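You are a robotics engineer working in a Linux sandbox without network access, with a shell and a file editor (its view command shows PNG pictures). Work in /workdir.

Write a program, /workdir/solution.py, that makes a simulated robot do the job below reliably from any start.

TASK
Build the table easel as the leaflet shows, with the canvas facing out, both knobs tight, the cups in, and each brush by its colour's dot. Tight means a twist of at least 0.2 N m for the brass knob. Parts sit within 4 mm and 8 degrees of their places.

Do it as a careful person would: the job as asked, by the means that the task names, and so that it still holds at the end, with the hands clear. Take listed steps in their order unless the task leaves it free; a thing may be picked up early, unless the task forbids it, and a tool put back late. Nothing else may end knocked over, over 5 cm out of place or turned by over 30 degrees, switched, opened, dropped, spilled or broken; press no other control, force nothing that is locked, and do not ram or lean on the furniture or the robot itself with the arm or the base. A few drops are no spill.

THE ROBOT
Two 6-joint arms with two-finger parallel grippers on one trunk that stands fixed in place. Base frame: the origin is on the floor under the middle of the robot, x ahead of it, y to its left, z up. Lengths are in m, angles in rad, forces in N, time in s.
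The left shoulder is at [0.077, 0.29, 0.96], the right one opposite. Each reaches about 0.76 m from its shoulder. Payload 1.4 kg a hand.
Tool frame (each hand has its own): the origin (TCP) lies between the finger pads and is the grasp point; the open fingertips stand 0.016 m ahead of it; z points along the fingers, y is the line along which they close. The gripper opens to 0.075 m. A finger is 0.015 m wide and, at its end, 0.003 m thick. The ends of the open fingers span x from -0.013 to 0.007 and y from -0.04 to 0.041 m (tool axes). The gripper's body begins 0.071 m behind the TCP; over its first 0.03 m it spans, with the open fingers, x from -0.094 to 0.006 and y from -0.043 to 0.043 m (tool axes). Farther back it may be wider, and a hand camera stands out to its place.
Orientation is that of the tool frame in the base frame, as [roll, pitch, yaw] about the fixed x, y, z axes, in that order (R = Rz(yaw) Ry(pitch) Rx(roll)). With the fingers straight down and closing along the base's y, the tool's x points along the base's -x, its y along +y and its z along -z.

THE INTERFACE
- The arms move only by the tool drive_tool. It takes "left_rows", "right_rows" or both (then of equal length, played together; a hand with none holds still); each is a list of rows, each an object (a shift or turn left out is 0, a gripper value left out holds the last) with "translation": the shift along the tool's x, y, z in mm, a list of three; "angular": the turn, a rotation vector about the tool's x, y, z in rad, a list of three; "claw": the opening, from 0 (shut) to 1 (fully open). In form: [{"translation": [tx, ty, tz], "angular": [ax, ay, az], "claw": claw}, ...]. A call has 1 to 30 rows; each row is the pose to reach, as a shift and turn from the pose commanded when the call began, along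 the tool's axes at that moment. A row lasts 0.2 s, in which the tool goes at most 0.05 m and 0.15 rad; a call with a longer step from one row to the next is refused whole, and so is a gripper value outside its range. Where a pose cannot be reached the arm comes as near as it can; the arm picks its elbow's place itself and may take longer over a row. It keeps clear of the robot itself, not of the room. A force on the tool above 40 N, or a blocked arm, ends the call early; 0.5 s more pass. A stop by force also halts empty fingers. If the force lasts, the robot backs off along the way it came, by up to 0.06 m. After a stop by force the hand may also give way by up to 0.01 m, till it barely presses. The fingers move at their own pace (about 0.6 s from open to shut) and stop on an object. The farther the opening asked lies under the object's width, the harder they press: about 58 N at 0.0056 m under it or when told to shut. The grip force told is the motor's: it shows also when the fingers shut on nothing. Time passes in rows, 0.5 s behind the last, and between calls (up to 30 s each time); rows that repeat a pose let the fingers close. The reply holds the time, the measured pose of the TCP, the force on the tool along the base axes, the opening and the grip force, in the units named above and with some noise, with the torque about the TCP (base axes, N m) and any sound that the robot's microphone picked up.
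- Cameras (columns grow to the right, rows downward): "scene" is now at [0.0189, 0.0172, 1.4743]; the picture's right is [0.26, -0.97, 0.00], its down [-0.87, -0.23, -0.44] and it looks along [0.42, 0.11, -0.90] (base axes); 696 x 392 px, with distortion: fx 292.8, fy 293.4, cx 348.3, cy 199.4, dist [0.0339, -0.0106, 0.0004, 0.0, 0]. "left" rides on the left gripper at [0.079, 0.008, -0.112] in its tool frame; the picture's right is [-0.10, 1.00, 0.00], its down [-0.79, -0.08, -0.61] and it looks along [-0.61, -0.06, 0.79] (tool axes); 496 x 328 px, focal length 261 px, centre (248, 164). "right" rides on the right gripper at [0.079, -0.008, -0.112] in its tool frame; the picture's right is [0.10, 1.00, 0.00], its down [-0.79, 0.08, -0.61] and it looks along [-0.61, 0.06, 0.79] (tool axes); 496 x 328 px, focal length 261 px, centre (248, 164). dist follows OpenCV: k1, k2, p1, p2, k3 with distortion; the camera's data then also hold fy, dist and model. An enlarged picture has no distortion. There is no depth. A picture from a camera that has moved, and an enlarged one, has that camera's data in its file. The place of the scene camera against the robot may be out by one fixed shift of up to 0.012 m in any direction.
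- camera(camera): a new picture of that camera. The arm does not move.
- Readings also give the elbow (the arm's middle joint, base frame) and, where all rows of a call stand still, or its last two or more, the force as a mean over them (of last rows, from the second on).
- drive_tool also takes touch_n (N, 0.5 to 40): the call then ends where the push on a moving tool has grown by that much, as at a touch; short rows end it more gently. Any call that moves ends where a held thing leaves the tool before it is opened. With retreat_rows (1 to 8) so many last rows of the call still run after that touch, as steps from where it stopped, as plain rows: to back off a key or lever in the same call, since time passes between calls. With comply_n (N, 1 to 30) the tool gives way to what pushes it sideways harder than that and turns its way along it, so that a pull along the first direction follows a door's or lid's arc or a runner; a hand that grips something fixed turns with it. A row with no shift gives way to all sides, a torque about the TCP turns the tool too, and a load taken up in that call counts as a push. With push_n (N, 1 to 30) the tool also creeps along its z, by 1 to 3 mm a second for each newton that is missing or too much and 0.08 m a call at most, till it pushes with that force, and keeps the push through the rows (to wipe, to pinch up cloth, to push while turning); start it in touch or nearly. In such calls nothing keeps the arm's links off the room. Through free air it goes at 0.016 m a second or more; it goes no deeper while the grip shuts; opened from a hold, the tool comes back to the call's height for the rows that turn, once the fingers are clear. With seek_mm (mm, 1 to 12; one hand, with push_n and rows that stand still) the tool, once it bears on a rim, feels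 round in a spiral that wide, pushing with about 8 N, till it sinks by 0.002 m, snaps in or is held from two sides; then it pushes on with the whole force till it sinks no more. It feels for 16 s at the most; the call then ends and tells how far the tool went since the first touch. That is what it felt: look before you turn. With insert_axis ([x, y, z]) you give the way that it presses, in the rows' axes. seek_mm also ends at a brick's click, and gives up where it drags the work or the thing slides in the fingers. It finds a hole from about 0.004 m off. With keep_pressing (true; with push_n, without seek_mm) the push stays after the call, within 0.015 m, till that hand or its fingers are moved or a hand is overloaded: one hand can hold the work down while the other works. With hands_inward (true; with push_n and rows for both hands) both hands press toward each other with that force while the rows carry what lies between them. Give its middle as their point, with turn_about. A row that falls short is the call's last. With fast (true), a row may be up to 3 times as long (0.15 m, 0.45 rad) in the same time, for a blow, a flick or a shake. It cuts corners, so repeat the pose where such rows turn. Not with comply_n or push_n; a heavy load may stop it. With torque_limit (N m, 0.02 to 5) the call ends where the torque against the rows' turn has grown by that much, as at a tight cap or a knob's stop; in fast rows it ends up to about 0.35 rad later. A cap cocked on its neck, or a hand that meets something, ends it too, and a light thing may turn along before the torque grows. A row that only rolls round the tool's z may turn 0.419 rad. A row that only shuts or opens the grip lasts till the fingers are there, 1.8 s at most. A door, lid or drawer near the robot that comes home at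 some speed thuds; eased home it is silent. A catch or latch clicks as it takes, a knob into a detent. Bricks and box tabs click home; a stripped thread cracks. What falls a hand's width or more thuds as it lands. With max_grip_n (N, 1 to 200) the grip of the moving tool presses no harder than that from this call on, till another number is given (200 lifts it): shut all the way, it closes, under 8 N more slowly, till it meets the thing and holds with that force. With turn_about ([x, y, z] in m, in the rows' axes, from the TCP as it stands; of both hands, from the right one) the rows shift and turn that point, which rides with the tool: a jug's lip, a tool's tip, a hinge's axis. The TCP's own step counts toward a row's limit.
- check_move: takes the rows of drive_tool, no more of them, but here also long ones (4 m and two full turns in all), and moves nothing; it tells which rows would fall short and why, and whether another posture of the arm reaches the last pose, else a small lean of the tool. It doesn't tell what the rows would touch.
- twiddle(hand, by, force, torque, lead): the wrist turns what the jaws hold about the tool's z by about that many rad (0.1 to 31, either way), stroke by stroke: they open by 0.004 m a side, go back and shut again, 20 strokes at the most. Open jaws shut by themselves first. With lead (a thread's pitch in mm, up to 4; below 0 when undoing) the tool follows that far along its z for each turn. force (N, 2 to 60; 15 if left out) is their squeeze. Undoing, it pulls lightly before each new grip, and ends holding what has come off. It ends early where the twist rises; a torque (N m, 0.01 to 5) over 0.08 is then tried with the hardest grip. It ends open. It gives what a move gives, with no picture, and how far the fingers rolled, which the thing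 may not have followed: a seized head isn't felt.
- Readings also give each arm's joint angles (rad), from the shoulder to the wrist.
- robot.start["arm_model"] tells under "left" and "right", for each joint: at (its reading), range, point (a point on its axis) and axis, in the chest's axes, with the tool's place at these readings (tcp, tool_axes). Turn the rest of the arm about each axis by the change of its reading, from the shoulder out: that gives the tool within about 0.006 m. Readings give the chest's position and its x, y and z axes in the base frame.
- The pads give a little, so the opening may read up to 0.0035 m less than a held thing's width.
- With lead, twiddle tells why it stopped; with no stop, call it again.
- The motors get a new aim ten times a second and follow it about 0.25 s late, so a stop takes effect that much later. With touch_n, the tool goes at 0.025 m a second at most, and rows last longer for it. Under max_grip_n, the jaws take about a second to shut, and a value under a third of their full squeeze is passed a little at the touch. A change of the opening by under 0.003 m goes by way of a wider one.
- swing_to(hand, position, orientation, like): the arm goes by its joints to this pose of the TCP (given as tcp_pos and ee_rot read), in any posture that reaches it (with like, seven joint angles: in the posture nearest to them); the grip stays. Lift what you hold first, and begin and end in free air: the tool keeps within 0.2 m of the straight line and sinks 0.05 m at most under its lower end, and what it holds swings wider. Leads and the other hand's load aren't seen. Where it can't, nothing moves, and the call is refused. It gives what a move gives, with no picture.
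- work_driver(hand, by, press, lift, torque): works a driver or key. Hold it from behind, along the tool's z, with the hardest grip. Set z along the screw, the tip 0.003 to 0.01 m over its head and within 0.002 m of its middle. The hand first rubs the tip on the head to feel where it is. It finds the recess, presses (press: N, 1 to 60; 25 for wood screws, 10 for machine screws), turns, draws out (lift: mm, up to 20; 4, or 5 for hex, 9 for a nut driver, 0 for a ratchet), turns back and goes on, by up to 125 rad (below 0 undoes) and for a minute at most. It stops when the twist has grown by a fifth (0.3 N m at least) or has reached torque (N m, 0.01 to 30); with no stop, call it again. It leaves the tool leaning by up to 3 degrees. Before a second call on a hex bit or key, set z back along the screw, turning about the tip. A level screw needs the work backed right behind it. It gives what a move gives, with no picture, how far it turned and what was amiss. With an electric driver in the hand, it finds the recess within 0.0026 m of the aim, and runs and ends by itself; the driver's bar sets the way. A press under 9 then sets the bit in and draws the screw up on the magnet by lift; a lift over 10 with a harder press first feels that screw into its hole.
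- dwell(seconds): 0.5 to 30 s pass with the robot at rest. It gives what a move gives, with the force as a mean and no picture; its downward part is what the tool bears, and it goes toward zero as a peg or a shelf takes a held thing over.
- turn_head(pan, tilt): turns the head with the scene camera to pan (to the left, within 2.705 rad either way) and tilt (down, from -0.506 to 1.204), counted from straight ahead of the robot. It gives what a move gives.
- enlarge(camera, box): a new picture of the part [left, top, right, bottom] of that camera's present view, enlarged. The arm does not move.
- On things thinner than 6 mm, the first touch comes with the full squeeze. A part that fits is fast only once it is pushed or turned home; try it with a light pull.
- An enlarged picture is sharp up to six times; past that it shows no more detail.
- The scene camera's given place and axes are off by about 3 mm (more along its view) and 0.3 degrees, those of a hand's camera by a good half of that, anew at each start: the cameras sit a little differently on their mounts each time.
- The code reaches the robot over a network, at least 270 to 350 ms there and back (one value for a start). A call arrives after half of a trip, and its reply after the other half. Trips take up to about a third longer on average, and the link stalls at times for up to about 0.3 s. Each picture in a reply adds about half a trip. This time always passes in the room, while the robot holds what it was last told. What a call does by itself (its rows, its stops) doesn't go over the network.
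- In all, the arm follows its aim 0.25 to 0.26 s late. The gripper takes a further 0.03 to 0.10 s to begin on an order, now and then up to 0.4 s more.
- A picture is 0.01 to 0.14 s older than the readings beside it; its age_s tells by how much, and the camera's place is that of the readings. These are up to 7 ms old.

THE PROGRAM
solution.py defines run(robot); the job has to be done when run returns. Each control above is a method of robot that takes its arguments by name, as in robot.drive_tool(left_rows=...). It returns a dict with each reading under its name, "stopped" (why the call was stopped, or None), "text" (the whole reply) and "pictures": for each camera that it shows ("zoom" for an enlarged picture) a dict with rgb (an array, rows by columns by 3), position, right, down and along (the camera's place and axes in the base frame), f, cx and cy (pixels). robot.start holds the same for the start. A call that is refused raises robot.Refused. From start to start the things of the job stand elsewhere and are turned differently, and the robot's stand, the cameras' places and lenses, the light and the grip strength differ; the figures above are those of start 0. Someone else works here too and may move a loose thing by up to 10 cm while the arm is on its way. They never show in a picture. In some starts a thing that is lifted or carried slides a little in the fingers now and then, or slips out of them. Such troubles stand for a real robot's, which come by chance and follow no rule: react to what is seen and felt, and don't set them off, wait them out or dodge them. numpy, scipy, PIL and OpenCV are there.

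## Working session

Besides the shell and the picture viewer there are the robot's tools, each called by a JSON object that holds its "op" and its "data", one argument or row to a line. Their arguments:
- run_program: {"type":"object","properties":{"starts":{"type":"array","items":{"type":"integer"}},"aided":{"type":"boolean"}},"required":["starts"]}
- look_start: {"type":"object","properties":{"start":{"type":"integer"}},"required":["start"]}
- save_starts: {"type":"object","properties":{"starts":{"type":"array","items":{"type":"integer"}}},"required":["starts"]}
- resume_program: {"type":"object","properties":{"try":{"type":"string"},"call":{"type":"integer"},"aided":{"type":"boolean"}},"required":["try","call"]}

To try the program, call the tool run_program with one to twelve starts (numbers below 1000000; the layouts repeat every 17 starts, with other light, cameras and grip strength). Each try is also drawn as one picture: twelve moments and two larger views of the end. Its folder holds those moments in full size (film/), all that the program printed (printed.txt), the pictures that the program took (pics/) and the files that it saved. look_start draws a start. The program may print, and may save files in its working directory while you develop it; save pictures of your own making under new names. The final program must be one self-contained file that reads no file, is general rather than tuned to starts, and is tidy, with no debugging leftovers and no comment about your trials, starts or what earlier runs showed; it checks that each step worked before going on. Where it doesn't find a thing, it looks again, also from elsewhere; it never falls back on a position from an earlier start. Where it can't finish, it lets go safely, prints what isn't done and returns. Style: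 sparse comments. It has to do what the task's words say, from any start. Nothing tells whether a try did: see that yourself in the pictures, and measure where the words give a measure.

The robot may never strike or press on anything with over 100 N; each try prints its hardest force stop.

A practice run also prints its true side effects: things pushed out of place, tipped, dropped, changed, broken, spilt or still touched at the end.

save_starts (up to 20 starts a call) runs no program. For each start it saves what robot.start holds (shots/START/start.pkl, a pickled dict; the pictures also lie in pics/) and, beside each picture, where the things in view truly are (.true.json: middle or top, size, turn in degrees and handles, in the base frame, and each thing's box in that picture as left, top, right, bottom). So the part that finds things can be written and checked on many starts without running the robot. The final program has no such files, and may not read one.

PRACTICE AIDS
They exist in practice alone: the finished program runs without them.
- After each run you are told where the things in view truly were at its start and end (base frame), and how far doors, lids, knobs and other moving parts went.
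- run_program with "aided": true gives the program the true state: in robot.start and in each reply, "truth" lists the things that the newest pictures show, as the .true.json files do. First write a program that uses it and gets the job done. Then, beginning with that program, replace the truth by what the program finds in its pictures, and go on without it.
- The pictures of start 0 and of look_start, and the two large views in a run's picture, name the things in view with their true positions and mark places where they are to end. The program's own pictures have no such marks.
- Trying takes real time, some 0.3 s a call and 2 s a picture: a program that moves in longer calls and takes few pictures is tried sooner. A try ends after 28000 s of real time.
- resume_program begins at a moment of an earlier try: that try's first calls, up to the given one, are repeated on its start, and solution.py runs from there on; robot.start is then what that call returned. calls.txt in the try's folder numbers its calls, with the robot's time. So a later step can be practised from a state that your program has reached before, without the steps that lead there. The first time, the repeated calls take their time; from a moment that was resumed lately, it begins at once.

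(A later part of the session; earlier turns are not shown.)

```bash
cd /workdir; cat src/f_robot.py src/devlog.py
```

```text
from e_vision import *  #dev


# ---------------------------------------------------------------- what is believed about robot and parts

class Setback(Exception):
    """A step did not go as planned."""


class Belief:
    """One joint Gaussian over the errors of all that is estimated; each owner has a block in it."""

    def __init__(self):
        self.cov, self.owners = np.zeros((0, 0)), []

    def claim(self, owner, cov):
        self.cov = block_diag(self.cov, cov)
        self.owners.append(owner)
        return slice(len(self.cov) - len(cov), len(self.cov))

    def rates(self, block, M):
        out = np.zeros((6, len(self.cov)))
        out[:, block] = M
        return out

    def blur(self, block, cov, keep=1.0):
        self.cov[block] *= keep
        self.cov[:, block] *= keep
        self.cov[block, block] += cov

    def jolt(self, members, centre, cov):
        """Adds the doubt from one rigid move of several (block, place) about a centre."""
        rates = sum(self.rates(block, lever(place - centre).T) for block, place in members)
        self.cov += rates.T @ cov @ rates

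    def whiten(self, rates):
        """Nudges with these rates as L @ x with x unit normal, and what x tells about all errors."""
        L = np.linalg.cholesky(rates @ self.cov @ rates.T + 1e-9 * np.eye(len(rates)))
        return L, np.linalg.solve(L, rates @ self.cov).T

    def learn(self, fit):
        change = fit.gain @ fit.x
        self.cov -= fit.gain @ (np.eye(len(fit.x)) - fit.cov) @ fit.gain.T
        for owner in self.owners:
            owner.correct(change[owner.block])


class Thing:
    """A part. Its place counts from the room, or from the tool of the arm that holds it."""

    def __init__(self, kind, belief):
        self.kind, self.belief = kind, belief
        self.block = belief.claim(self, spread(0, 0))
        self.place = self.arm = None
        self.fitted = False

    @property
    def shape(self):
        return SHAPES[self.kind]

    @property
    def T(self):
        return self.arm.H @ self.place if self.arm else self.place

    @property
    def middle(self):
        return apply(self.T, self.shape.middle)

    def put(self, place, cov, arm=None, about=None):
        self.forget()
        self.place, self.arm = place, arm
        if arm:
            arm.held = self
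        self.blur(cov, 0.0, about)

    def forget(self):
        if self.arm:
            self.arm.held = None
        self.place = self.arm = None

    def blur(self, cov, keep=1.0, about=None):
        """Adds doubt: about the grasp point if held, else about the middle or a given point."""
        if about is None:
            about = np.zeros(3) if self.arm else self.middle
        M = lever(self.place[:3, 3] - about)
        if self.kind in ROUND:
            M = M @ block_diag(np.eye(3), np.eye(3) - np.outer(self.place[:3, 2], self.place[:3, 2]))
        self.belief.blur(self.block, M @ cov @ M.T, keep)

    def doubt(self):
        d = np.diag(self.belief.cov)[self.block]
        return math.sqrt(abs(d[:3].sum() + np.median(d[3:]) * self.shape.radius ** 2))

    def rates(self):
        if not self.arm:
            return self.belief.rates(self.block, np.eye(6))
        return self.arm.rates_at(self.T) + self.belief.rates(self.block, np.kron(np.eye(2), self.arm.H[:3, :3]))

    def correct(self, change):
        if self.place is not None:
            self.place = nudged(self.place, change)


class Finger:
    def __init__(self, arm, side):
        self.arm, self.side = arm, side

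    @property
    def shape(self):
        return FINGERS[self.side]

    @property
    def T(self):
        return self.arm.H @ pose(EY * self.side * self.arm.width / 2)

    def rates(self):
        return self.arm.rates_at(self.T)


class Eye:
    """What the head's camera and the hands' cameras have in common."""
    gains = np.ones(3)

    def picture(self, around=None, margin=0.03):
        """The whole view, or the part round some points enlarged."""
        zoom = 1
        if around is not None:
            uv = self.whole.project(np.atleast_2d(around))
            pad = margin * self.whole.f / norm(np.atleast_2d(around).mean(0) - self.camera[:3, 3])
            zoom = min(6, (self.whole.size / (np.ptp(uv, axis=0) + 2 * pad)).min())
        if zoom < 1.2:
            view = self.whole = View(self.robot.camera(camera=self.name)['pictures'][self.name], self)
        else:
            size = np.ceil(self.whole.size / zoom)
            corner = np.clip((uv.min(0) + uv.max(0) - size) / 2, 0, self.whole.size - size).round()
            box = [int(v) for v in (*corner, *(corner + size))]
            view = View(self.robot.enlarge(camera=self.name, box=box)['pictures']['zoom'], self)
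        self.told(view.told)
        view.n = getattr(self.robot, 'n', 0)  #dev
        return view


class Head(Eye):
    name = 'scene'

    def __init__(self, robot, belief):
        self.robot, self.belief = robot, belief
        self.block = belief.claim(self, spread(0, 0))
        self.camera = self.whole = None

    def turn(self, pan, tilt):
        self.robot.turn_head(pan=pan, tilt=tilt)
        self.robot.dwell(seconds=0.5)
        self.camera = None
        self.belief.blur(self.block, spread(4, 0.007), 0.0)
        return self.picture()

    def told(self, T):
        if self.camera is None:
            self.camera = T
        self.belief.blur(self.block, spread(0.05, 0.0001))

    def rates(self):
        return self.belief.rates(self.block, np.eye(6))

    def correct(self, change):
        if self.camera is not None:
            self.camera = nudged(self.camera, change)


class Arm(Eye):
    """An arm with its camera. Poses are true ones: pictures teach it how far its readings are off."""
    ERRORS = np.array([
        [0.025] * 6,                                   # the joints' zeros
        [0.0, 0.004, 0.004, 0.015, 0.02, 0.02],        # sag for each N m
        [0.0, 0.002, 0.002, 0.004, 0.004, 0.004],      # play taken up by gravity
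        [0.002] * 6,                                   # play taken up by the last move
        [0.005] * 6,                                   # the joints' gains
        [0.0012, 0.0012, 0.0012, 0.002, 0.002, 0.003], # what changes from stop to stop
        [0.009, 0.009, 0.009, 0.008, 0.008, 0.008],    # the shoulder's place
        [0.0018, 0.0018, 0.003, 0.004, 0.004, 0.004]]) # the camera's place on the hand
    USUAL = np.array([0, 0.5, -0.2, -0.9, 0, 0])
    STIFFNESS = np.array([80, 80, 80, 10, 10, 10])

    def __init__(self, robot, name, belief):
        self.robot, self.name, self.belief = robot, name, belief
        self.side = 1 if name == 'left' else -1
        self.chain = Chain(robot.start['arm_model'][name], np.array(robot.start['chest position']))
        self.block = belief.claim(self, np.diag(self.ERRORS.ravel() ** 2))
        self.mount_block = slice(self.block.start + 36, self.block.start + 42)
        self.errors, self.drift, self.angles = np.zeros((8, 6)), np.zeros(6), None
        self.fingers = [Finger(self, side) for side in (-1, 1)]
        self.whole = View(robot.start['pictures'][name], self)
        self.aim = self.pose_in(robot.start)
        self.lens = inv(self.aim) @ self.whole.told
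        self.parked, self.grip_limit, self.trim, self.held = False, 200, np.zeros(3), None
        self.read(robot.start)

    def pose_in(self, reply):
        return pose(reply[self.name + '_tcp_pos'], from_rpy(reply[self.name + '_ee_rot']))

    def read(self, reply):
        self.width, self.grip = reply[self.name + '_gripper_width'], reply[self.name + '_finger_force']
        self.force = np.array(reply.get(self.name + '_mean force', reply[self.name + '_force']))
        self.torque = np.array(reply[self.name + '_torque'])
        self.stands_at(self.pose_in(reply))

    def told(self, T):
        self.stands_at(T @ inv(self.lens))

    def stands_at(self, reading):
        angles = self.chain.solve(reading)
        if self.angles is not None:
            keep = math.exp(-0.01 - norm(angles - self.angles) / 0.2)
            self.unsettle(1 - keep ** 2, keep)
        self.reading, self.angles = reading, angles
        self.lag = self.chain.solve(self.aim) - angles
        self.terms = self.error_terms(angles, self.STIFFNESS * (self.lag - np.clip(self.lag, -0.005, 0.005)))
        self.correct(np.zeros(self.errors.size))

    def unsettle(self, amount, keep=1.0):
        block = slice(self.block.start + 30, self.block.start + 36)
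        self.belief.blur(block, np.diag(self.ERRORS[5] ** 2) * amount, keep)

    def error_terms(self, q, effort):
        T, points, axes = self.chain.forward(q)
        centres = np.vstack([(points[1:4] + points[2:5]) / 2, apply(T, [[-0.044, 0, -0.15], [-0.04, 0, -0.085]])])
        weights = np.triu(np.ones((6, 6)))[:, 1:] * [12.8, 9.8, 4.9, 3.9, 6.9]
        moment = weights @ centres - weights.sum(1, keepdims=True) * points
        load = moment[:, 0] * axes[:, 1] - moment[:, 1] * axes[:, 0] - effort
        return np.array([np.ones(6), load, np.tanh(load / 0.05), self.drift, q - self.USUAL, np.ones(6)])

    def correct(self, change):
        self.errors += change.reshape(8, 6)
        self.mount = shifted(turned_about(np.eye(4), self.chain.shoulder, self.errors[6, 3:]), self.errors[6, :3])
        self.q = self.angles + (self.terms * self.errors[:6]).sum(0)
        self.H = self.tool(self.q)
        self.camera = self.H @ self.lens @ nudged(np.eye(4), self.errors[7])

    def rates_at(self, T):
        J = self.chain.jacobian(self.q)
        M = np.hstack([J * term for term in self.terms] + [lever(self.H[:3, 3] - self.chain.shoulder), 0 * J])
        return self.belief.rates(self.block, lever(T[:3, 3] - self.H[:3, 3]) @ M)

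    def rates(self):
        out = self.rates_at(self.camera)
        out[:, self.block.stop - 6:self.block.stop] = np.kron(np.eye(2), self.camera[:3, :3])
        return out

    def tool(self, q):
        return self.mount @ self.chain.forward(q)[0]

    def joints(self, H):
        return self.chain.solve(inv(self.mount) @ H)

    def slack(self, q):
        return np.minimum(self.chain.slack(q - self.q + self.angles), self.chain.slack(q) + 0.02)

    def body(self, q, width):
        """The shapes of forearm, wrist, palm, camera and the two fingers, each with its pose."""
        fore, wrist, H = (self.mount @ T for T in self.chain.links(q))
        return [(FOREARM, fore), (WRIST, wrist), (PALM, H), (CAMERAS[self.side], H)] + [
            (FINGERS[side], H @ pose(EY * side * width / 2)) for side in (-1, 1)]

    def command(self, H, force=np.zeros(3), point=np.zeros(3)):
        """The pose to ask for so that the tool truly gets to H, bears its load and presses with a force at a point."""
        q, wrench = self.joints(shifted(H, self.trim)), np.append(force, np.cross(point - H[:3, 3], force))
        if self.held:
            lift = EZ * WEIGHTS.get(self.held.kind, 0.1)
            wrench += np.append(lift, np.cross(H[:3, :3] @ apply(self.held.place, self.held.shape.middle), lift))
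        effort = wrench @ self.chain.jacobian(q)
        terms = self.error_terms(q - self.q + self.angles, effort)
        terms[[3, 5]] *= math.exp(-norm(q - self.q) / 0.2)
        q = q - (terms * self.errors[:6]).sum(0) + effort / self.STIFFNESS
        return self.chain.forward(self.chain.within_reach(q))[0]

    def send(self, aims, jaws=None, **options):
        """Plays commanded poses, one a row. Gives why the arm was stopped, or None."""
        while aims:
            steps = list(itertools.takewhile(lambda M: norm(rotvec(M[:3, :3])) < 2.6,
                                             (inv(self.aim) @ A for A in aims[:30])))
            rows = [{'translation': (M[:3, 3] / MM).tolist(), 'angular': rotvec(M[:3, :3]).tolist()} for M in steps]
            if jaws is not None:
                rows[0]['claw'] = float(np.clip(jaws / OPENING, 0, 1))
            reply = self.robot.drive_tool(**{self.name + '_rows': rows}, **options)
            for step in np.diff(self.chain.solve(np.array([self.aim] + aims[:len(rows)])), axis=0):
                self.drift = np.clip(self.drift + step / 0.007, -1, 1)
            self.aim, aims = aims[len(rows) - 1], aims[len(rows):]
            self.unsettle(0.1, 0.95)
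            self.read(reply)
            self.parked = False
            if reply['stopped']:
                note('stopped', reply['stopped'])  #dev
                self.aim = self.reading
                return reply['stopped']
        return None

    def play(self, aims, jaws=None, pace=0.045):
        """Goes through commanded poses on straight lines, no more than pace in a row."""
        rows = [self.aim]
        for aim in aims:
            start, step = rows[-1], gap(aim, rows[-1])
            count = math.ceil(max(norm(step[:3]) / pace, norm(step[3:]) / 0.14, 1))
            rows += [nudged(start, step * k / count) for k in range(1, count + 1)]
        stopped = self.send(rows[1:], jaws)
        if stopped or (self.held and self.width < 3 * MM):
            raise Setback(stopped or 'it slipped from the fingers')

    def glide(self, poses, pace=0.012, jaws=None):
        self.play([self.command(H) for H in poses], jaws, pace)

    def reach(self, poses, within=1.5 * MM, pace=0.008):
        """Glides through free air, then makes up for what the last pose was missed by."""
        self.glide(poses, pace)
        for _ in range(4):
            off = poses[-1][:3, 3] - self.H[:3, 3]
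            note('   reach', off / MM)  #dev
            if norm(off) < within:
                break
            self.trim = np.clip(self.trim + 0.7 * off, -6 * MM, 6 * MM)
            self.glide(poses[-1:])
            within *= 1.15

    def rest(self):
        self.read(self.robot.dwell(seconds=0.5))

    def set_jaws(self, width, limit=200):
        options = {'max_grip_n': limit} if limit != self.grip_limit else {}
        self.grip_limit = limit
        self.send([self.aim] * 2, width, **options)

    def swing_to(self, aim):
        self.read(self.robot.swing_to(hand=self.name, position=aim[:3, 3].tolist(), orientation=to_rpy(aim[:3, :3])))
        self.aim = aim
import numpy as np
HOOK={'n':lambda:0,'view':None}
def fmt(a):
    if isinstance(a,np.ndarray): return '['+' '.join(f'{v:.1f}' for v in a.ravel())+']'
    if isinstance(a,(float,np.floating)): return f'{a:.2f}'
    return str(a)
def note(*a): print(f"#{HOOK['n']()}",*map(fmt,a),file=HOOK.get('file'),flush=True)
def keep_view(world,view):
    if HOOK['view']: HOOK['view'](world,view)
def check(world,thing,k):
    if thing and HOOK.get('check'): HOOK['check'](world,thing,k)
```

```bash
cd /workdir; cat src/h_plan.py
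```

```text
from g_world import *  #dev


# ---------------------------------------------------------------- grasps and paths

class Grasp:
    """The tool's pose on a part. Point lies between the pads; their tips end dip below it and at most deep past it (mm)."""

    def __init__(self, point, yaw, tilt, width, cost=0.0, dip=99, frame=np.eye(4), deep=14):
        R = tool_axes(yaw * DEG, tilt * DEG)
        beyond = np.clip((dip - 5.7 * abs(R[2, 0])) / max(-R[2, 2], 0.01), 3, deep)
        self.G = at_mm(*point) @ frame @ pose(R=R) @ at_mm(z=beyond - 16)
        self.width, self.cost = width * MM, cost


def bar_grasps(kind):
    """Across the bar; leaning to the front, where that keeps the hand's camera clear of the uprights."""
    (front, _, bottom), (back, _, top) = SHAPES[kind].low / MM, SHAPES[kind].high / MM
    top = min(top, 11.8)
    leans = {'brace': (0, 8, 12, 16, 20), 'ledge': (0, 8, 12, 16), 'clamp': (0, 9), 'rail': (0, 10, 18)}[kind]
    spots = (-30, -15, 0, 10, 20, 30, 40) + (87,) * (kind == 'brace')
    for lean, yaw, tilt, y, shallow in itertools.product(leans, (90, -90), range(-60, 61, 5), spots, (0, 3.3)):
        frame = spin(EY, -lean)
        width = frame[:3, 0] @ [back - front, 0, top - bottom]
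        point = np.array([back, y, top]) - frame[:3, 0] * width / 2 + frame[:3, 2] * (shallow - 5 * (lean == 0))
        cost = (lean / 20) ** 2 + min(y / 60, 1) ** 2 + (tilt / 80) ** 2 + shallow / (2.5 if lean else 6)
        yield Grasp(point, yaw, tilt, width, cost, 6.5, frame)


def grasps(kind):
    product = itertools.product
    if kind in BARS:
        return list(bar_grasps(kind))
    if kind == 'base':
        return [Grasp((-92.7, 0, 20), yaw, tilt, 44, (tilt / 80) ** 2, 7) for yaw, tilt in product((90, -90), range(0, 46, 5))]
    if kind == 'upright':
        return [Grasp((0, 0, z), yaw, tilt, 14 if yaw else 20, min(abs(tilt - 50) / 60, 1) ** 2 + z / 400 + (deep < 14), deep=deep)
                for z, yaw, tilt, deep in product((180, 165, 150, 130, 110), (0, 90), range(-130, 131, 10), (14, 4.5))]
    if kind == 'canvas':
        return [Grasp((0, y, 89), yaw, tilt, 12.9, (y / 60) ** 2)
                for y, yaw, tilt in product(range(-40, 41, 10), (90, -90), range(-60, 61, 5))]
    if kind == 'peg':
        return [Grasp((0, 0, z), 0, tilt, 14, ((tilt - 40) / 60) ** 2 + ((z + 10) / 6) ** 2, 5, spin(EY, -90))
                for z, tilt in product((-10, -12, -14), range(-20, 61, 5))]
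    if kind == 'cup':
        return [Grasp((0, 0, z), 0, tilt, 30, (tilt / 120) ** 2 + abs(z - 31) / 30, dip, deep=9)
                for (z, dip), tilt in product(((31, 10), (20, 12), (10, 8)), range(-140, 141, 5))]
    if kind == 'knob':
        return [Grasp((0, 0, 9.5), 0, tilt, 25.8, ((tilt - 50) / 30) ** 2, 7) for tilt in range(-40, 66, 5)]
    return [Grasp((0, 0, z), 0, tilt, 14, min(abs(tilt - 30) / 60, 1) ** 2 + z / 60 + (deep < 14), deep=deep)
            for z, tilt, deep in product((52, 60, 76), range(-130, 131, 10), (14, 4.5))]


def twins(kind):
    """The turns that leave a part looking the same."""
    count = {'peg': 8, 'upright': 2, 'brace': 2, 'rail': 2}.get(kind, 24 if kind in ROUND else 1)
    return np.array([spin(EZ, 360 * k / count) for k in range(count)])


class Seat:
    """A part's place. short(d) is its pose d mm before it is home; it engages at depth and is guided from snug on."""

    def __init__(self, short, depth, forces=(), wiggle=0.0, cost=0.0, snug=999):
        self.short, self.depth, self.forces, self.wiggle, self.cost, self.snug = short, depth, forces, wiggle, cost, snug
        self.caught = max(depth - 6.5, 3.2)

    def way(self):
        marks = [self.depth + 16, *np.linspace(self.depth, 0, int(self.depth / 17) + 2)]
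        return np.array([self.short(d) for d in marks])

    def axis(self):
        return unit(self.short(0)[:3, 3] - self.short(1)[:3, 3])

    def left(self, thing):
        """How many mm the part still has to go."""
        return float((self.short(0)[:3, 3] - thing.T[:3, 3]) @ self.axis()) / MM

    def twin(self, thing):
        """Of the turns that leave the part looking the same, the one that it has here."""
        return max(twins(thing.kind), key=lambda turn: ((self.short(0) @ turn)[:3, :3] * thing.T[:3, :3]).sum())

    def has(self, thing, left=3.0, aside=3.2, degrees=6.5):
        """Whether the part is in, with no more than so much left to go."""
        T = self.short(self.left(thing)) @ self.twin(thing)
        turn = angle(T[:3, 2], thing.T[:3, 2]) if thing.kind in ROUND else norm(gap(thing.T, T)[3:])
        return -4 < self.left(thing) < left and norm(thing.T[:3, 3] - T[:3, 3]) < aside * MM and turn < degrees * DEG

    def engages(self, thing):
        return bool(self.forces) and self.has(thing, self.caught, 4.5, 15)


def lying(T, cost=0.0):
    return Seat(lambda d: shifted(T, EZ * d * MM), 16, cost=cost)


def as_found(thing):
    """The canvas may also be taken at a slant: the closing fingers then tip it forward in its rack."""
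    T, leans = thing.T, (0, 5, 9, 13, 17, 21) if thing.kind == 'canvas' and thing.T[2, 2] > 0.9 else (0,)
    return [lying(turned_about(T, apply(T, EZ * 0.089), -T[:3, 1] * lean * DEG), (lean / 15) ** 2) for lean in leans]


class Transfer:
    """Finds the cheapest chain of grasps that takes a part from the first of some stations to the second,
    if need be by way of the others. A station is a list of seats. Clearances are worked out only when they matter."""

    def __init__(self, planner, thing, stations):
        self.planner, self.thing = planner, thing
        self.obstacles = planner.obstacles(planner.arms[0], thing)
        self.holds = list(itertools.product(planner.arms, grasps(thing.kind)))
        self.prices = np.array([g.cost for _, g in self.holds])
        self.tools = np.array([g.G for _, g in self.holds])
        self.tips = np.array([apply(g.G, np.vstack([f.points + EY * k * g.width / 2 for k, f in FINGERS.items()]))
                              for _, g in self.holds])
        self.variants, self.costs, self.rated = [], [], {}
        self.least = np.zeros((0, len(self.holds)))
        self.extend(stations)

    def extend(self, stations):
        turns = twins(self.thing.kind)
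        for seats in stations:
            ways = np.concatenate([seat.way() @ turns[:, None] for seat in seats])
            floor = min(apply(ways[0, -1], self.thing.shape.points)[:, 2].min(), self.planner.kit[2, 3])
            above = (self.tips @ ways[:, -1, 2, :3].T).min(1) + ways[:, -1, 2, 3] > floor - MM
            costs = np.full(above.shape, np.inf)
            for arm in self.planner.arms:
                h, j = np.nonzero(above & np.array([[a is arm] for a, _ in self.holds]))
                far = norm(ways[0, -1, :3, 3] - arm.chain.shoulder)
                costs[h, j] = self.planner.strain(arm, ways[j] @ self.tools[h, None]) + far
            self.variants.append(list(itertools.product(seats, turns)))
            self.costs.append(costs + [seat.cost for seat, _ in self.variants[-1]])
        self.least = np.array([costs.min(1) for costs in self.costs])

    def rate(self, station, hold):
        """Adds the cost of clearance to a hold's best variant at a station. False if that was done before."""
        j = self.costs[station][hold].argmin()
        if (station, hold, j) in self.rated:
            return False
        (arm, grasp), (seat, turn) = self.holds[hold], self.variants[station][j]
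        if clearance([(PALM, grasp.G), (CAMERAS[arm.side], grasp.G)], [(self.thing.shape, np.eye(4))], 0.01) < 4 * MM:
            rating = (np.inf,)
        elif seat.forces:
            rating = (self.planner.crowding(arm, seat.way()[::-1] @ turn @ grasp.G, grasp.width + 5 * MM, self.obstacles),)
        else:
            rating = self.planner.way_out(arm, seat.short(0) @ turn @ grasp.G, grasp.width, self.obstacles)
        self.rated[station, hold, j] = rating
        self.costs[station][hold, j] += rating[0] - 0.1
        self.least[station, hold] = self.costs[station][hold].min()
        return True

    def leg(self, a, b):
        while True:
            totals = self.least[a] + self.least[b] + self.prices
            hold = totals.argmin()
            if totals[hold] == np.inf:
                return None
            if not (self.rate(b, hold) or self.rate(a, hold)):
                break
        i, j = (self.costs[station][hold].argmin() for station in (a, b))
        (arm, grasp), (start, turn), (seat, twin) = self.holds[hold], self.variants[a][i], self.variants[b][j]
        return SimpleNamespace(cost=totals[hold], thing=self.thing, arm=arm, grasp=grasp, approach=self.rated[a, hold, i][1:],
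                               turn=inv(self.thing.T) @ start.short(0) @ turn, seat=seat, twin=twin)

    def detour(self, limit):
        """The first leg of the cheapest chain with the fewest stops, none of whose legs costs over the limit."""
        best = (2 * limit, None)
        for tries in range(60 * (len(self.least) > 2)):
            onward = [(self.least + self.least[1] + self.prices).min(1)]
            while len(onward) < (5 if onward[-1][0] == np.inf else 2):
                by_hold = (self.least[2:] + onward[-1][2:, None]).min(0)
                onward.append((self.least + by_hold + self.prices).min(1))
            if onward[-1][0] + 0.1 * tries >= best[0]:
                break
            chain = [0]
            for rest in onward[-2::-1]:
                chain.append(2 + ((self.least[2:] + self.least[chain[-1]] + self.prices).min(1) + rest[2:]).argmin())
            legs = [self.leg(a, b) for a, b in zip(chain, chain[1:] + [1])]
            if all(leg and leg.cost < limit for leg in legs):
                best = min(best, (sum(leg.cost for leg in legs), legs[0]), key=lambda option: option[0])
                note('  detour', tries, chain, np.array([leg.cost for leg in legs]), len(self.rated))  #dev
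        return best[1]


class Planner(World):
    MARGIN = 0.022

    def obstacles(self, arm, but=None):
        other = self.other(arm)
        return ([(s, self.kit) for s in [TABLE, LEAFLET, MAT] + PROPS + RACKS] + [(TRUNK, arm.mount)]
                + [(t.shape, t.T) for t in self.known() if t.arm is not arm and t is not but]
                + other.body(other.q, other.width)[:6 * (but is None)])

    def room(self, arm, q, width, obstacles, enough, load=()):
        """The clearance of fingers and load, or that of the rest of the arm less a margin."""
        body = arm.body(q, width)
        near = clearance(body[4:] + [(s, body[2][1] @ T) for s, T in load], obstacles, enough)
        return clearance(body[:4], obstacles, near + 4 * MM) - 4 * MM

    def escape(self, arm, q, room):
        """The shortest straight way out of a tight place, as joint angles."""
        H, here, best = arm.tool(q), room(q), [q]
        ways = [-H[:3, 2], EZ, -self.kit[:3, 0]]
        ways += [unit(a + b) for a, b in itertools.combinations(ways, 2)] + [EY, -EY]
        paths, most = [[q] for _ in ways], here + 3 * MM
        for distance in np.arange(0.01, 0.3 * (here < 0.012), 0.01):
            for k in [k for k, path in enumerate(paths) if path]:
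                q = arm.joints(shifted(H, ways[k] * distance))
                free = room(q)
                paths[k] = paths[k] + [q] if arm.slack(q) > 0.02 and free > min(here - 0.5 * MM, 0.6 * here) else None
                if paths[k] and free > most:
                    best, most = paths[k], free
            if most > self.MARGIN:
                break
        return best

    def route(self, arm, ends, room):
        """A free path in joint space, by two trees that grow toward each other."""
        rng = np.random.default_rng(0)
        tools = [arm.tool(q) for q in ends]
        rooms = [room(q) - 2 * MM for q in ends]

        def length(step):
            return norm(step[:3]) + 0.18 * norm(step[3:])

        def advance(a, b):
            done = s = 0.0
            while done < 1:
                q = a + (b - a) * s
                need = min(self.MARGIN, *(r + 0.12 * length(gap(arm.tool(q), H)) for r, H in zip(rooms, tools)))
                spare = room(q) - min(need, max(need * care, 5 * MM))
                if spare < 0:
                    break
                done, s = s, min(1.0, s + (spare + 0.012) / max(length(arm.chain.jacobian(q) @ (b - a)), 1e-6))
            return done

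        def grow(tree, target):
            branch = min(tree, key=lambda path: norm(path[-1] - target))
            done = advance(branch[-1], target)
            if done > 0.1:
                tree.append(branch + [branch[-1] + (target - branch[-1]) * (done if done == 1 else 0.8 * done)])
            return done

        def cut_short(path):
            if len(path) < 3:
                return path
            last = next((k for k in range(len(path) - 1, 1, -1) if advance(path[0], path[k]) == 1), 1)
            return [path[0]] + cut_short(path[last:])

        care = 1.0
        if advance(*ends) == 1:
            return list(ends)
        trees = [[[q]] for q in ends]
        for k in range(1500):
            tree, other, care = trees[k % 2], trees[1 - k % 2], min(1, 120 / (k + 1))
            q = tree[rng.integers(len(tree))][-1]
            H = shifted(arm.tool(q + (other[0][0] - q) * rng.uniform() ** 2), EZ * 0.25 * rng.uniform(0.2, 1) ** 2)
            scatter = min(0.03 * k, 1.5) * rng.uniform()
            target = arm.joints(nudged(H, rng.normal(size=6) * np.repeat([0.08, 0.4], 3) * scatter))
            if arm.slack(target) > 0.06 and grow(tree, target) > 0.1 and grow(other, tree[-1][-1]) == 1:
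                note('  route', k)  #dev
                return cut_short(trees[0][-1] + trees[1][-1][-2::-1])
        raise Setback('no free way for the %s arm' % arm.name)

    def travel(self, arm, H, jaws=None):
        """Takes the tool to a pose through free air, slowly where things are near."""
        obstacles, load = self.obstacles(arm), [(arm.held.shape, arm.held.place)] if arm.held else []
        arm.trim = np.zeros(3)

        def room(q, width=max(jaws or 0, arm.width)):
            return self.room(arm, q, width, obstacles, 0.05, load)

        out = self.escape(arm, arm.q, lambda q: room(q, arm.width))
        arm.glide([arm.tool(q) for q in out[1:]], 0.015)
        home = self.escape(arm, arm.joints(H), room)
        path = self.route(arm, (arm.q, home[-1]), room) + home[-2::-1]
        fine = np.vstack([np.linspace(a, b, int(np.abs(b - a).max() / 0.01) + 2) for a, b in zip(path, path[1:])])
        poses = [arm.tool(q) for q in fine]
        steps = np.array([gap(B, A) for A, B in zip(poses, poses[1:])])
        care = self.MARGIN / np.clip([room(q) for q in fine[::5]], self.MARGIN / 3, self.MARGIN)
        time = np.max([np.linalg.norm(steps[:, :3], axis=1) / 0.04, np.linalg.norm(steps[:, 3:], axis=1) / 0.12,
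                       np.abs(np.diff(fine, axis=0)).max(1) / 0.14], axis=0)
        time = (time * care.repeat(5)[:len(time)]).cumsum()
        count = math.ceil(time[-1]) + 2
        pace = np.minimum(np.minimum(np.arange(count), np.arange(count)[::-1]) + 1, 3).cumsum()
        marks = np.searchsorted(time, pace[:-1] / pace[-1] * time[-1])
        arm.glide([poses[k] for k in marks] + [H], 0.048, jaws)
        off = gap(arm.aim, arm.reading)
        if norm(off[:3]) > 15 * MM or norm(off[3:]) > 0.06:
            note('travel OFF', off / MM)  #dev
            arm.swing_to(arm.aim)

    def park(self, arm):
        if not arm.parked:
            self.travel(arm, self.parking(arm))
            arm.parked = True

    def parking(self, arm):
        return arm.mount @ pose([0.2, 0.58 * arm.side, 1.03], tool_axes(arm.side * 1.1, 0.4))

    def view_from_hand(self, arm, targets, busy=(), unlike=None, distances=(0.22, 0.27, 0.34), dips=(20, 30, 40, 50, 65)):
        """Brings a free hand's camera to where it sees the points, from another side than unlike does."""
        targets = np.atleast_2d(targets)
        middle, options = targets.mean(0), []
        first = unit((self.head.camera[:3, 3] if unlike is None else unlike) - middle)
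        for yaw, dip, roll, distance in itertools.product(range(0, 360, 15), dips, (0, 25, -25), distances):
            along = rot(EZ * yaw * DEG) @ rot(EY * dip * DEG) @ rot(EX * roll * DEG)
            C = pose(middle - along[:, 0] * distance, along[:, [1, 2, 0]]) @ spin(EX, -14)
            H = C @ inv(arm.lens)
            cost = 4 * distance + abs(roll) / 100 + 3 * max(0, 0.9 - angle(-along[:, 0], first))
            options.append((cost + norm(H[:3, 3] - arm.H[:3, 3]), H, C[:3, 3]))
        joints = arm.joints(np.array([H for _, H, _ in options]))
        obstacles = self.obstacles(arm) + list(busy)
        blockers = self.blockers(arm)[0] + [(s, T, 5 * MM) for s, T in busy]
        for k in sorted(np.flatnonzero(arm.slack(joints) > 0.1), key=lambda k: options[k][0]):
            _, H, eye = options[k]
            X = targets + unit(eye - targets) * 0.02
            if unhidden(eye, X, blockers).all() and self.room(arm, joints[k], OPENING, obstacles, 0.04) > 0.03:
                self.travel(arm, H, OPENING)
                return True
        return False

    def strain(self, arm, poses):
        """A cost for being near the ends of the arm's reach, over the last axis of an array of poses."""
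        q = arm.joints(poses)
        slack = arm.slack(q).min(-1)
        cost = 2 * np.maximum(0, 1 - slack / 0.18) ** 2 + 0.08 * (q[..., 4:] ** 2).sum(-1).mean(-1)
        return np.where(slack > 0.025, cost, np.inf)

    def crowding(self, arm, poses, width, obstacles, forced=False):
        least = 8 * MM
        for q in arm.joints(np.array(poses)):
            least = self.room(arm, q, width, obstacles, least)
            if least < 0.5 * MM and not forced:
                return np.inf
        return 1.5 * (1 - least / (8 * MM)) ** 2

    def way_out(self, arm, H, width, obstacles, forced=False):
        """The cost, opening and offset with which the open hand best comes to or leaves a pose."""
        best, back = (np.inf, None, None), -H[:3, 2]
        for extra, cost in ((16, 0.0), (10, 0.15), (6, 0.5)):
            jaws = min(width + extra * MM, OPENING)
            here = self.crowding(arm, [H], jaws, obstacles, forced)
            for k, way in enumerate((back, unit(back + EZ), EZ)):
                poses = np.array([shifted(H, way * d) for d in (0, 0.012, 0.025, 0.04)])
                total = cost + 0.05 * k + min(self.strain(arm, poses), 3 if forced else np.inf)
                if total + here < best[0]:
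                    later = self.crowding(arm, poses[1:], jaws, obstacles, forced)
                    total += max(here, later) + 0.3 * later
                    best = min(best, (total, jaws, way * 0.04), key=lambda option: option[0])
        return best

    def stages(self, thing):
        """Free places on the mat where the part could be put down."""
        obstacles = [(s, T) for s, T in self.obstacles(self.arms[0], thing) if s not in (MAT, TABLE)]
        spots = list(itertools.product(range(-160, 60, 15), range(-400, 401, 25), range(0, 360, 15)))
        usual, others = RESTS.get(thing.kind, ([], []))
        seats = []
        for degrees in others + usual[:1] * (thing.kind not in SLOTS):
            rest, count = resting(thing.kind, degrees), len(seats) + 250
            for x, y, yaw in np.random.default_rng(0).permutation(spots):
                T = at_mm(x, y) @ spin(EZ, yaw) @ rest
                if len(seats) < count and MAT.outside(apply(T, thing.shape.points)[:, :2], 2).max() < -8 * MM:
                    room = clearance([(thing.shape, self.kit @ T)], obstacles, 0.04)
                    if room > 0.014:
                        seats.append([lying(self.kit @ T, (1 - room / 0.04) ** 2)])
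        return seats

    def plan(self, things, seats):
        """The next move of one of the parts: into a seat, or else to where it can be grasped better."""
        transfers = [Transfer(self, thing, [as_found(thing), seats]) for thing in things]
        best = min(filter(None, (transfer.leg(0, 1) for transfer in transfers)), key=lambda leg: leg.cost, default=None)
        if best is None or best.cost > 5:
            for transfer in transfers:
                transfer.extend(self.stages(transfer.thing))
                first = transfer.detour(best.cost - 1 if best else np.inf)
                if first:
                    return first
        if best is None:
            raise Setback('no grasp serves')
        return best
```

```bash
cd /workdir; cat src/i_hand.py src/j_job.py
```

```text
from h_plan import *  #dev


# ---------------------------------------------------------------- handling a part

class Handler(Planner):
    def approach(self, thing, arm, G, jaws, offset):
        """Brings the open fingers round a part, guided by the hand's camera."""
        self.park(self.other(arm))
        self.travel(arm, shifted(thing.T @ G, offset), jaws)
        for share in (1, 0.6, 0.6):
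            if share < 1:
                arm.glide([shifted(thing.T @ G, offset * share)])
            before = inv(arm.H) @ thing.T @ G
            thing.blur(spread((1.5, 1.5, 0.3), (0.005, 0.005, 0.02)))
            seen = self.look([arm.picture()], thing)
            if not (seen or self.confirm(thing, self.head) or (seen is None and share < 1)):
                raise Setback('it is not where it was')
            if norm(gap(inv(arm.H) @ thing.T @ G, before)[:3]) < 2.5 * MM:
                break
        arm.reach([shifted(thing.T @ G, offset * share) for share in (0.6, 0.3, 0)])

    def seize(self, plan):
        thing, arm, G = plan.thing, plan.arm, plan.turn @ plan.grasp.G
        self.approach(thing, arm, G, *plan.approach)
        x, _, z, _, turn, _ = gap(inv(thing.T @ G) @ arm.H, np.eye(4))
        arm.set_jaws(0)
        note('gripped', arm.width / MM, plan.grasp.width / MM, arm.grip, arm.force)  #dev
        if abs(arm.width - plan.grasp.width + MM) > (4 if thing.kind in BARS else 2) * MM:
            arm.set_jaws(plan.approach[0])
            arm.glide([shifted(arm.H, plan.approach[1])], 0.008)
            if not thing.fitted:
                thing.forget()
            raise Setback('the grasp missed')
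        thing.put(inv(plan.grasp.G @ pose([x, 0, z], rot(EY * turn))), spread((1.5, 0.6, 1.5), (0.015, 0.05, 0.015)), arm)

    def lift(self, plan):
        arm, low = plan.arm, plan.arm.H
        high = shifted(low, EZ * 0.035)
        for _ in range(2):
            arm.glide([high], 0.006)
            note('  lift', gap(arm.H, high) / MM)  #dev
            if arm.H[2, 3] > high[2, 3] - 0.011:
                return
            arm.glide([nudged(low, np.append(rot(EZ * k)[0] * 3 + EZ * 3 * k, EZ * 30 * math.sin(k)) * MM) for k in range(14)])
        arm.glide([low], 0.006)
        self.let_go(plan)
        raise Setback('it is stuck')

    def watch(self, thing, spot, loose=1.0):
        """Measures a held part against the easel with all cameras that see it."""
        views = [thing.arm.picture(), self.head.picture([spot, thing.middle], max(thing.shape.high[1], 0.03))]
        if not self.other(thing.arm).parked:
            views.append(self.other(thing.arm).picture(spot, 0.065))
        thing.blur(spread((0.3, 0.15, 0.3), (0.004, 0.008, 0.004)) * loose ** 2)
        if self.look(views, thing) is False:
            thing.blur(spread((6, 1, 6), (0.08, 0.2, 0.08)))
            if self.follow(thing, views, 5000) is False:
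                raise Setback('it is not seen in the hand')

    def rub(self, plan, marks, radii=0.0, forces=0.0, wiggle=0.0, bias=np.zeros(6)):
        """Takes the held part along its way, circling and wiggling so that it does not catch."""
        thing, arm, seat, aims = plan.thing, plan.arm, plan.seat, []
        axes = swing(EZ, seat.axis())
        rows = np.column_stack(np.broadcast_arrays(marks, radii, forces, wiggle))
        for k, (d, radius, force, sway) in enumerate([*rows, rows[-1] * [1, 0, 1, 0]]):
            shift = axes @ rot(EZ * 1.1 * k)[:, 0] * radius * MM
            turn = axes @ [0.5 * math.sin(0.9 * k), 0.5 * math.cos(0.9 * k), math.sin(0.55 * k)] * sway * DEG
            T = nudged(seat.short(d) @ plan.twin, bias + np.append(shift, turn))
            aims.append(arm.command(T @ inv(thing.place), axes[:, 2] * force, T[:3, 3]))
        arm.play(aims, pace=0.02)
        note('  rub', d, force, 'left', seat.left(thing), self.astray(plan) / MM, 'F', arm.force, 'lag', arm.lag / MM)  #dev
        return seat.left(thing)

    def astray(self, plan):
        return gap(plan.thing.T, plan.seat.short(plan.seat.left(plan.thing)) @ plan.twin)

    def relax(self, plan):
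        self.rub(plan, [plan.seat.left(plan.thing)] * 2, bias=self.astray(plan))

    def tool(self, plan, d):
        return plan.seat.short(d) @ plan.twin @ inv(plan.thing.place)

    def present(self, plan):
        """Brings the held part before its place and finds out just how it stands to it."""
        thing, arm, seat, watcher = plan.thing, plan.arm, plan.seat, self.other(plan.arm)
        mouth, unlike = seat.short(seat.depth)[:3, 3], None
        self.look([arm.picture()], thing)
        self.travel(arm, self.tool(plan, seat.depth + 16))
        self.watch(thing, mouth, 3)
        for _ in range(2 if seat.forces else 0):
            rates = swing(EZ, seat.axis())[:, :2].T @ thing.rates()[:3]
            doubt = math.sqrt(np.linalg.eigvalsh(rates @ self.belief.cov @ rates.T).max())
            note('  doubt', doubt / MM)  #dev
            busy = arm.body(arm.joints(self.tool(plan, 0)), 0.04)
            if doubt < (1.8 if thing.kind in BARS else 0.8) * MM or not self.view_from_hand(watcher, mouth, busy, unlike):
                break
            self.look([watcher.picture()], thing)
            self.look([watcher.picture(mouth, 0.065)], thing)
            unlike = watcher.camera[:3, 3]

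    def press_on(self, plan, until, forces):
        """Works the part along its way, harder each time that it gets no farther."""
        seat, stride, forces = plan.seat, 4, list(forces)
        left = seat.left(plan.thing)
        while forces and left > until:
            guided = left < min(seat.depth - 7, seat.snug)
            count = max(12, int(stride / 2.5))
            marks = np.linspace(left - 1, max(left - stride, -3), count)
            bias = self.astray(plan) * guided * 0.7
            gain = left - self.rub(plan, marks, 1, np.linspace(0.3, 3, count).clip(0, 1) * forces[0], seat.wiggle, bias)
            left, stride = left - gain, np.clip(4 + 2 * gain, 4, 50)
            if gain < 1.5:
                forces.pop(0)
        return left

    def insert(self, plan):
        thing, arm, seat, pushes = plan.thing, plan.arm, plan.seat, 0
        for radius in (1.5, 2.5, 1.5, 4, 2.5, 1.5):
            entered = seat.engages(thing)
            if not entered:
                arm.reach([self.tool(plan, seat.depth + 5)], 2 * MM)
                self.watch(thing, thing.T[:3, 3])
                note('  hover', seat.left(thing), self.astray(plan) / MM)  #dev
                self.rub(plan, np.linspace(seat.depth + 3, seat.depth - 5, 12), radius, np.linspace(-1, 1, 12).clip(0))
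                entered = self.press_on(plan, seat.caught - 2.5, (2, 4)) < seat.caught
            if entered:
                self.press_on(plan, -3, np.array(seat.forces) + 2 * min(pushes, 2))
                pushes += 1
            self.relax(plan)
            arm.unsettle(6)
            self.watch(thing, thing.T[:3, 3], 2)
            note('  in?', entered, seat.left(thing), self.astray(plan) / MM)  #dev
            if seat.has(thing, 2.2, 4.5, 10):
                return
        raise Setback('it does not go in')

    def lower(self, plan):
        self.rub(plan, np.linspace(30, -1, 20), np.linspace(1.5, 0, 20), np.linspace(-2, 0.7, 20).clip(0))
        self.relax(plan)

    def back_off(self, arm, thing):
        _, jaws, offset = self.way_out(arm, arm.H, arm.width, self.obstacles(arm, thing), True)
        arm.set_jaws(jaws)
        arm.glide([shifted(arm.H, offset)], 0.008)

    def let_go(self, plan):
        thing = plan.thing
        if plan.arm.width > 3 * MM:
            thing.put(thing.T, spread((1.2, 1.2, 2), 0.025), about=thing.T[:3, 3])
        else:
            thing.forget()
        self.back_off(plan.arm, thing)

    def move(self, plan):
        """Carries out a plan. After a setback the part is put back, if it is still in the hand."""
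        thing, arm = plan.thing, plan.arm
        self.seize(plan)
        origin = lying(thing.T)
        try:
            if plan.seat.engages(thing):
                plan.twin = plan.seat.twin(thing)
            else:
                self.lift(plan)
                self.present(plan)
            (self.insert if plan.seat.forces else self.lower)(plan)
        except Setback:
            arm.rest()
            if arm.held and arm.width > 3 * MM and not plan.seat.engages(thing):
                plan.seat, plan.twin = origin, np.eye(4)
                self.present(plan)
                self.lower(plan)
            raise
        finally:
            if arm.held:
                self.let_go(plan)
        views = [arm.picture(), self.head.picture(apply(thing.T, thing.shape.points))]
        if self.look(views, thing) is False:
            thing.blur(spread(5, 0.1))
            if not self.follow(thing, views, 5000):
                thing.forget()
                raise Setback('it did not stay')
        note('RESULT', thing.kind, gap(thing.T, plan.seat.short(0) @ plan.twin) / MM)  #dev

    def draw_board(self, distance):
        """Draws the board toward the robot by the base, which bears on its stops."""
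        start, back = self.base.T, self.kit[:3, 0]
        seat = Seat(lambda d: shifted(start, back * (d - distance) * MM), distance, range(2, 16), snug=-9)
        plan = self.plan([self.base], [seat])
        self.seize(plan)
        try:
            self.press_on(plan, 4, seat.forces)
            self.relax(plan)
        finally:
            nearer = np.append(back * (distance - seat.left(self.base)) * MM, np.zeros(3))
            self.head.correct(nearer)
            for arm in self.arms:
                arm.correct(np.outer(np.arange(8) == 6, nearer))
            self.base.put(start, spread((0.6, 0.6, 0.05), (0, 0, 0.004)))
            self.back_off(plan.arm, self.base)

    def widest_sweep(self, knob):
        """The arm, its grasp and the headings (degrees, rising) through which it can turn a knob."""
        options = []
        for arm, tilt in itertools.product(self.arms, range(30, 66, 5)):
            G, obstacles = Grasp((0, 0, 9.5), 0, tilt, 25.8, dip=6.5).G, self.obstacles(arm, knob)

            def free(yaw):
                q = arm.joints(knob.T @ spin(EZ, yaw) @ G)
                return arm.slack(q) > 0.08 and self.room(arm, q, 0.038, obstacles, 0.002) > -MM

            for ok, run in itertools.groupby(range(-147, 148, 7), free):
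                yaws = sorted(sorted(run, key=lambda yaw: abs(yaw + 20 * arm.side))[:20])
                if ok and len(yaws) > 5:
                    far = norm(knob.T[:3, 3] - arm.chain.shoulder)
                    options.append((abs(tilt - 45) / 4 - len(yaws) + 10 * far, arm, G, yaws))
        if not options:
            raise Setback('it cannot be turned')
        return min(options, key=lambda option: option[0])[1:]

    def tighten(self, knob, post):
        """Screws a knob down in strokes. The grip is such that the fingers slip at about twice the twist asked for."""
        def height():
            return apply(inv(post.T), knob.T[:3, 3])[2] / MM - RAIL_TOP

        def square_up(sunk=0.0):
            R = swing(EZ, post.T[:3, 2]) @ self.kit[:3, :3]
            knob.put(pose(knob.T[:3, 3] - R[:, 2] * sunk * MM, R), spread(0.5, 0.01))

        def tools(yaws):
            return [knob.T @ spin(EZ, yaw) @ G for yaw in yaws]

        square_up()
        arm, G, yaws = self.widest_sweep(knob)
        now, firm, grip = yaws[len(yaws) // 2], 0, 33
        note('SWEEP', arm.name, G[:3, 2] * 10, yaws[0], yaws[-1])  #dev
        self.approach(knob, arm, spin(EZ, now) @ G, 0.04, unit(EZ - tools([now])[0][:3, 2]) * 0.04)
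        try:
            for stroke in range(int(360 * (THREAD + 6) / np.ptp(yaws))):
                arm.reach(tools([yaw for yaw in yaws if yaw >= now]), 2 * MM)
                arm.set_jaws(0, grip)
                held, twist, now = abs(arm.width - 0.025) < 2 * MM, 0.0, yaws[-1]
                if held:
                    aims = [arm.command(H, -1.2 * EZ, knob.T[:3, 3]) for H in tools(yaws[::-1] + yaws[:1] * 3)]
                    stopped = arm.send(aims, torque_limit=0.4)
                    twist = 0.4 if stopped and 'torque' in stopped else arm.torque[2]
                    now = min(yaws, key=lambda yaw: norm(gap(arm.H, tools([yaw])[0])[3:]))
                    square_up(np.clip(height(), 0, (yaws[-1] - now) / 360))
                note(' stroke', stroke, held, 'now', now, 'twist', twist, 'T', arm.torque * 10, 'w', arm.width / MM, arm.grip, 'height', height())  #dev
                arm.set_jaws(0.038, grip)
                if twist > 0.15 or stroke % 3 == 2 or not held:
                    knob.blur(spread(0.5 if held else 3, 0.01))
                    if self.look([arm.picture()], knob) is False and self.confirm(knob, self.head) is False:
                        raise Setback('it is not seen on its stud')
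                    square_up()
                firm = firm + 1 if twist > 0.29 and height() < 1.8 else 0
                if firm == 2:
                    return
                if 0.15 < twist < 0.32:
                    grip += 6
            raise Setback('it does not come tight')
        finally:
            self.back_off(arm, knob)
from i_hand import *  #dev


# ---------------------------------------------------------------- the job

class Job(Handler):
    def survey(self):
        for arm in self.arms:
            arm.swing_to(self.parking(arm))
            arm.parked = True
        for pan, tilt in ((0.1, 1.0), (0.5, 0.9), (-0.4, 0.9), (0.0, 0.7)):
            if self.find_kit(self.head.turn(pan, tilt)):
                break
        else:
            raise Setback('the board with the base was not found')
        views = self.overviews()
        for thing in self.things[1:]:
            self.find(thing, views[1::-1] + views[2:] if thing.kind in BARS else views)
        self.brush_holes = self.read_dots()
        for arm in self.arms:
            for x, y, z, yaw, tilt in ((-0.2, 0.3, 0.25, 0.0, 0.15), (-0.17, 0.38, 0.16, -0.5, 0.35)):
                place = apply(self.kit, [x, y * arm.side, z])
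                place[0] = max(place[0], 0.24)
                self.travel(arm, pose(place, tool_axes(yaw * arm.side, tilt)), OPENING)
                view = arm.picture()
                fit = self.weigh([view], arm.fingers)
                self.belief.learn(fit)
                note('fingers', fit.count, fit.match, arm.errors[7] / MM)  #dev
                self.look([view])
            self.park(arm)

    def read_dots(self):
        """For each colour, the hole that has its dot."""
        dots = apply(self.base.T, np.array([(DOT_X, y, BASE_TOP) for _, y in BRUSH_HOLES]) * MM)
        view = self.head.picture(dots)
        self.orient(view)
        rgb = np.median(view.rgb[view.pixels(view.project(dots[:, None] + circle(12) * 2 * MM))], axis=1) * self.head.gains
        hues = cv2.cvtColor(rgb[None].astype(np.float32), cv2.COLOR_RGB2HSV)[0, :, 0]
        order = min(itertools.permutations(BRUSH_COLOURS),
                    key=lambda colours: norm(wrap((hues - [np.mean(PAINTS[c][0]) for c in colours]) * DEG)))
        note('dots', hues, order)  #dev
        return dict(zip(order, BRUSH_HOLES))

    def seek(self, things, hints=(), needed=False):
        """Looks for parts from above; for a needed one also with the hands' cameras, all round the board."""
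        for arm in self.arms:
            self.park(arm)
        views = self.overviews()
        if any([self.find(thing, views, hints) for thing in things]) or not needed:
            return
        for x, y in itertools.product((-0.12, 0.06), (-0.12, 0.12, -0.3, 0.3, -0.5, 0.5)):
            arm = self.arms[y < 0]
            self.park(self.other(arm))
            if self.view_from_hand(arm, apply(self.kit, [x, y, 0.03]), distances=(0.3, 0.36), dips=(45, 55, 65, 80)):
                view = arm.picture()
                self.look([view])
                if any(self.find(thing, [view], hints) for thing in things):
                    return
        raise Setback('it was not found')

    # Where the parts belong

    def nearest(self, kind, y):
        fitted = [t for t in self.things if t.kind == kind and t.fitted]
        return min(fitted, key=lambda t: norm(t.T[:3, 3] - apply(self.base.T, EY * y * MM)))

    def across(self, z):
        """The frame midway between the uprights, z mm above their feet."""
        a, b = (apply(self.nearest('upright', y).T, EZ * z * MM) for y in POSTS)
        return pose((a + b) / 2, rot(EZ * (heading(a - b) - math.pi / 2)))

    def hole_seats(self, x, y, depth):
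        return [Seat(lambda d: self.base.T @ at_mm(x, y, BASE_TOP - depth + d), depth, (3, 6, 9), 2.5)]

    def peg_seats(self, y):
        def short(d):
            T = self.nearest('upright', y).T
            T = T @ spin(EZ, 180 * (T[:3, 0] @ self.kit[:3, 0] < 0))
            return T @ at_mm(-7 - d, 0, PEG_HOLE) @ spin(EY, 90)
        return [Seat(short, 28, (3, 5), 2.5)]

    def bar_seats(self, z):
        """Over the thin studs a bar may lean toward the robot, which lets the arm reach farther."""
        def leaning(most):
            def short(d):
                lean = np.interp(z + d, (175, 195, 212), (0, min(most, 5), most)) * np.clip(d / 15, 0, 1)
                return self.across(z + d + 6) @ spin(EY, -lean) @ at_mm(z=-6)
            return Seat(short, STUD_TIP - z, (1, 2, 4), 1.0, most / 15, 183 - z)
        return [leaning(most) for most in (0, 8, 15)]

    def canvas_seats(self):
        def leaning(most):
            def short(d):
                return self.across(LEDGE_AT + 11.8 + d) @ at_mm(-14.8) @ spin(EY, -np.interp(d, (0, 12), (most / 3, most)))
            return Seat(short, 11.8, (1,), 0.5, most / 10, -9)
        return [leaning(most) for most in (3, 7, 11)]

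    def knob_seats(self, y):
        start = RAIL_TOP + THREAD
        return [Seat(lambda d: self.nearest('upright', y).T @ at_mm(z=start + d), STUD_TIP - start, (1,), 1.0)]

    # The steps

    def steps(self):
        """The leaflet's steps, each a name and an action that tells whether the step is done."""
        def fit(name, kind, seats, *where):
            return name, lambda: self.fit(kind, seats(*where))

        def tighten(y):
            self.keep_up()
            self.tighten(self.nearest('knob', y), self.nearest('upright', y))
            return True

        sides = list(zip(('left ', 'right '), POSTS, CUP_HOLES))
        return [
            ('board within reach', self.bring_near),
            *[fit(side + 'upright', 'upright', self.hole_seats, 0, y, MORTISE_DEPTH) for side, y, _ in sides],
            fit('brace', 'brace', self.bar_seats, MORTISE_DEPTH),
            *[fit(side + 'peg', 'peg', self.peg_seats, y) for side, y, _ in sides],
            fit('ledge', 'ledge', self.bar_seats, LEDGE_AT),
            fit('canvas', 'canvas', self.canvas_seats),
            fit('clamp', 'clamp', self.bar_seats, LEDGE_AT + 111.6),
            fit('top rail', 'rail', self.bar_seats, SHOULDER),
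            *[step for side, y, _ in sides for step in (
                fit(side + 'knob', 'knob', self.knob_seats, y), (side + 'knob tight', lambda y=y: tighten(y)))],
            *[fit(side + 'cup', 'cup', self.hole_seats, *hole, CUP_DEPTH) for side, _, hole in sides],
            *[fit(colour + ' brush', colour, lambda c: self.hole_seats(*self.brush_holes[c], BRUSH_DEPTH), colour)
              for colour in BRUSH_COLOURS]]

    def bring_near(self):
        distance = np.mean([(inv(arm.mount) @ self.kit)[0, 3] for arm in self.arms])
        note('distance', distance / MM)  #dev
        if distance > 0.548:
            self.draw_board(min(43, (distance - 0.52) / MM))
        return True

    def fit(self, kind, seats):
        """Makes one move with a part of that kind. True once one is home."""
        def loose():
            return [t for t in self.known() if t.kind == kind and not t.fitted]

        gone = self.keep_up()
        if gone and loose():
            self.seek(gone)
        missing = [t for t in self.things if t.kind == kind and t.place is None]
        if missing:
            self.seek(missing, [seats[0].short(d) for d in np.arange(0, seats[0].depth, 4)], not loose())
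        if not any(seats[0].has(thing) for thing in loose()):
            plan = self.plan([t for t in loose() if seats[0].engages(t)] or loose(), seats)
            note('PLAN', plan.arm.name, plan.cost, plan.grasp.G[:3, 3] / MM, 'z', (plan.seat.short(0) @ plan.twin @ plan.grasp.G)[:3, 2] * 10, 'jaws', plan.approach[0] / MM, 'seat', plan.seat.cost, '' if plan.seat.forces else 'STAGE')  #dev
            self.move(plan)
        for thing in loose():
            if seats[0].has(thing):
                thing.fitted = True
                return True
        return False

    def carry_out(self, name, action):
        for _ in range(8):
            try:
                if action():
                    return True
            except (Setback, self.robot.Refused) as trouble:
                print('%s: %s' % (name, trouble))
                note('SETBACK', name, trouble)  #dev
        return False

    def withdraw(self):
        for arm in self.arms:
            self.carry_out('hands clear', lambda: self.park(arm) or True)


def run(robot):
    job = Job(robot)
    steps = job.steps()
    try:
        job.survey()
        while steps and job.carry_out(*steps[0]):
            steps.pop(0)
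        job.withdraw()
    except (Setback, robot.Refused) as trouble:
        print(trouble)
    print('Not done: ' + ', '.join(name for name, _ in steps) if steps else 'The easel is built.')
```

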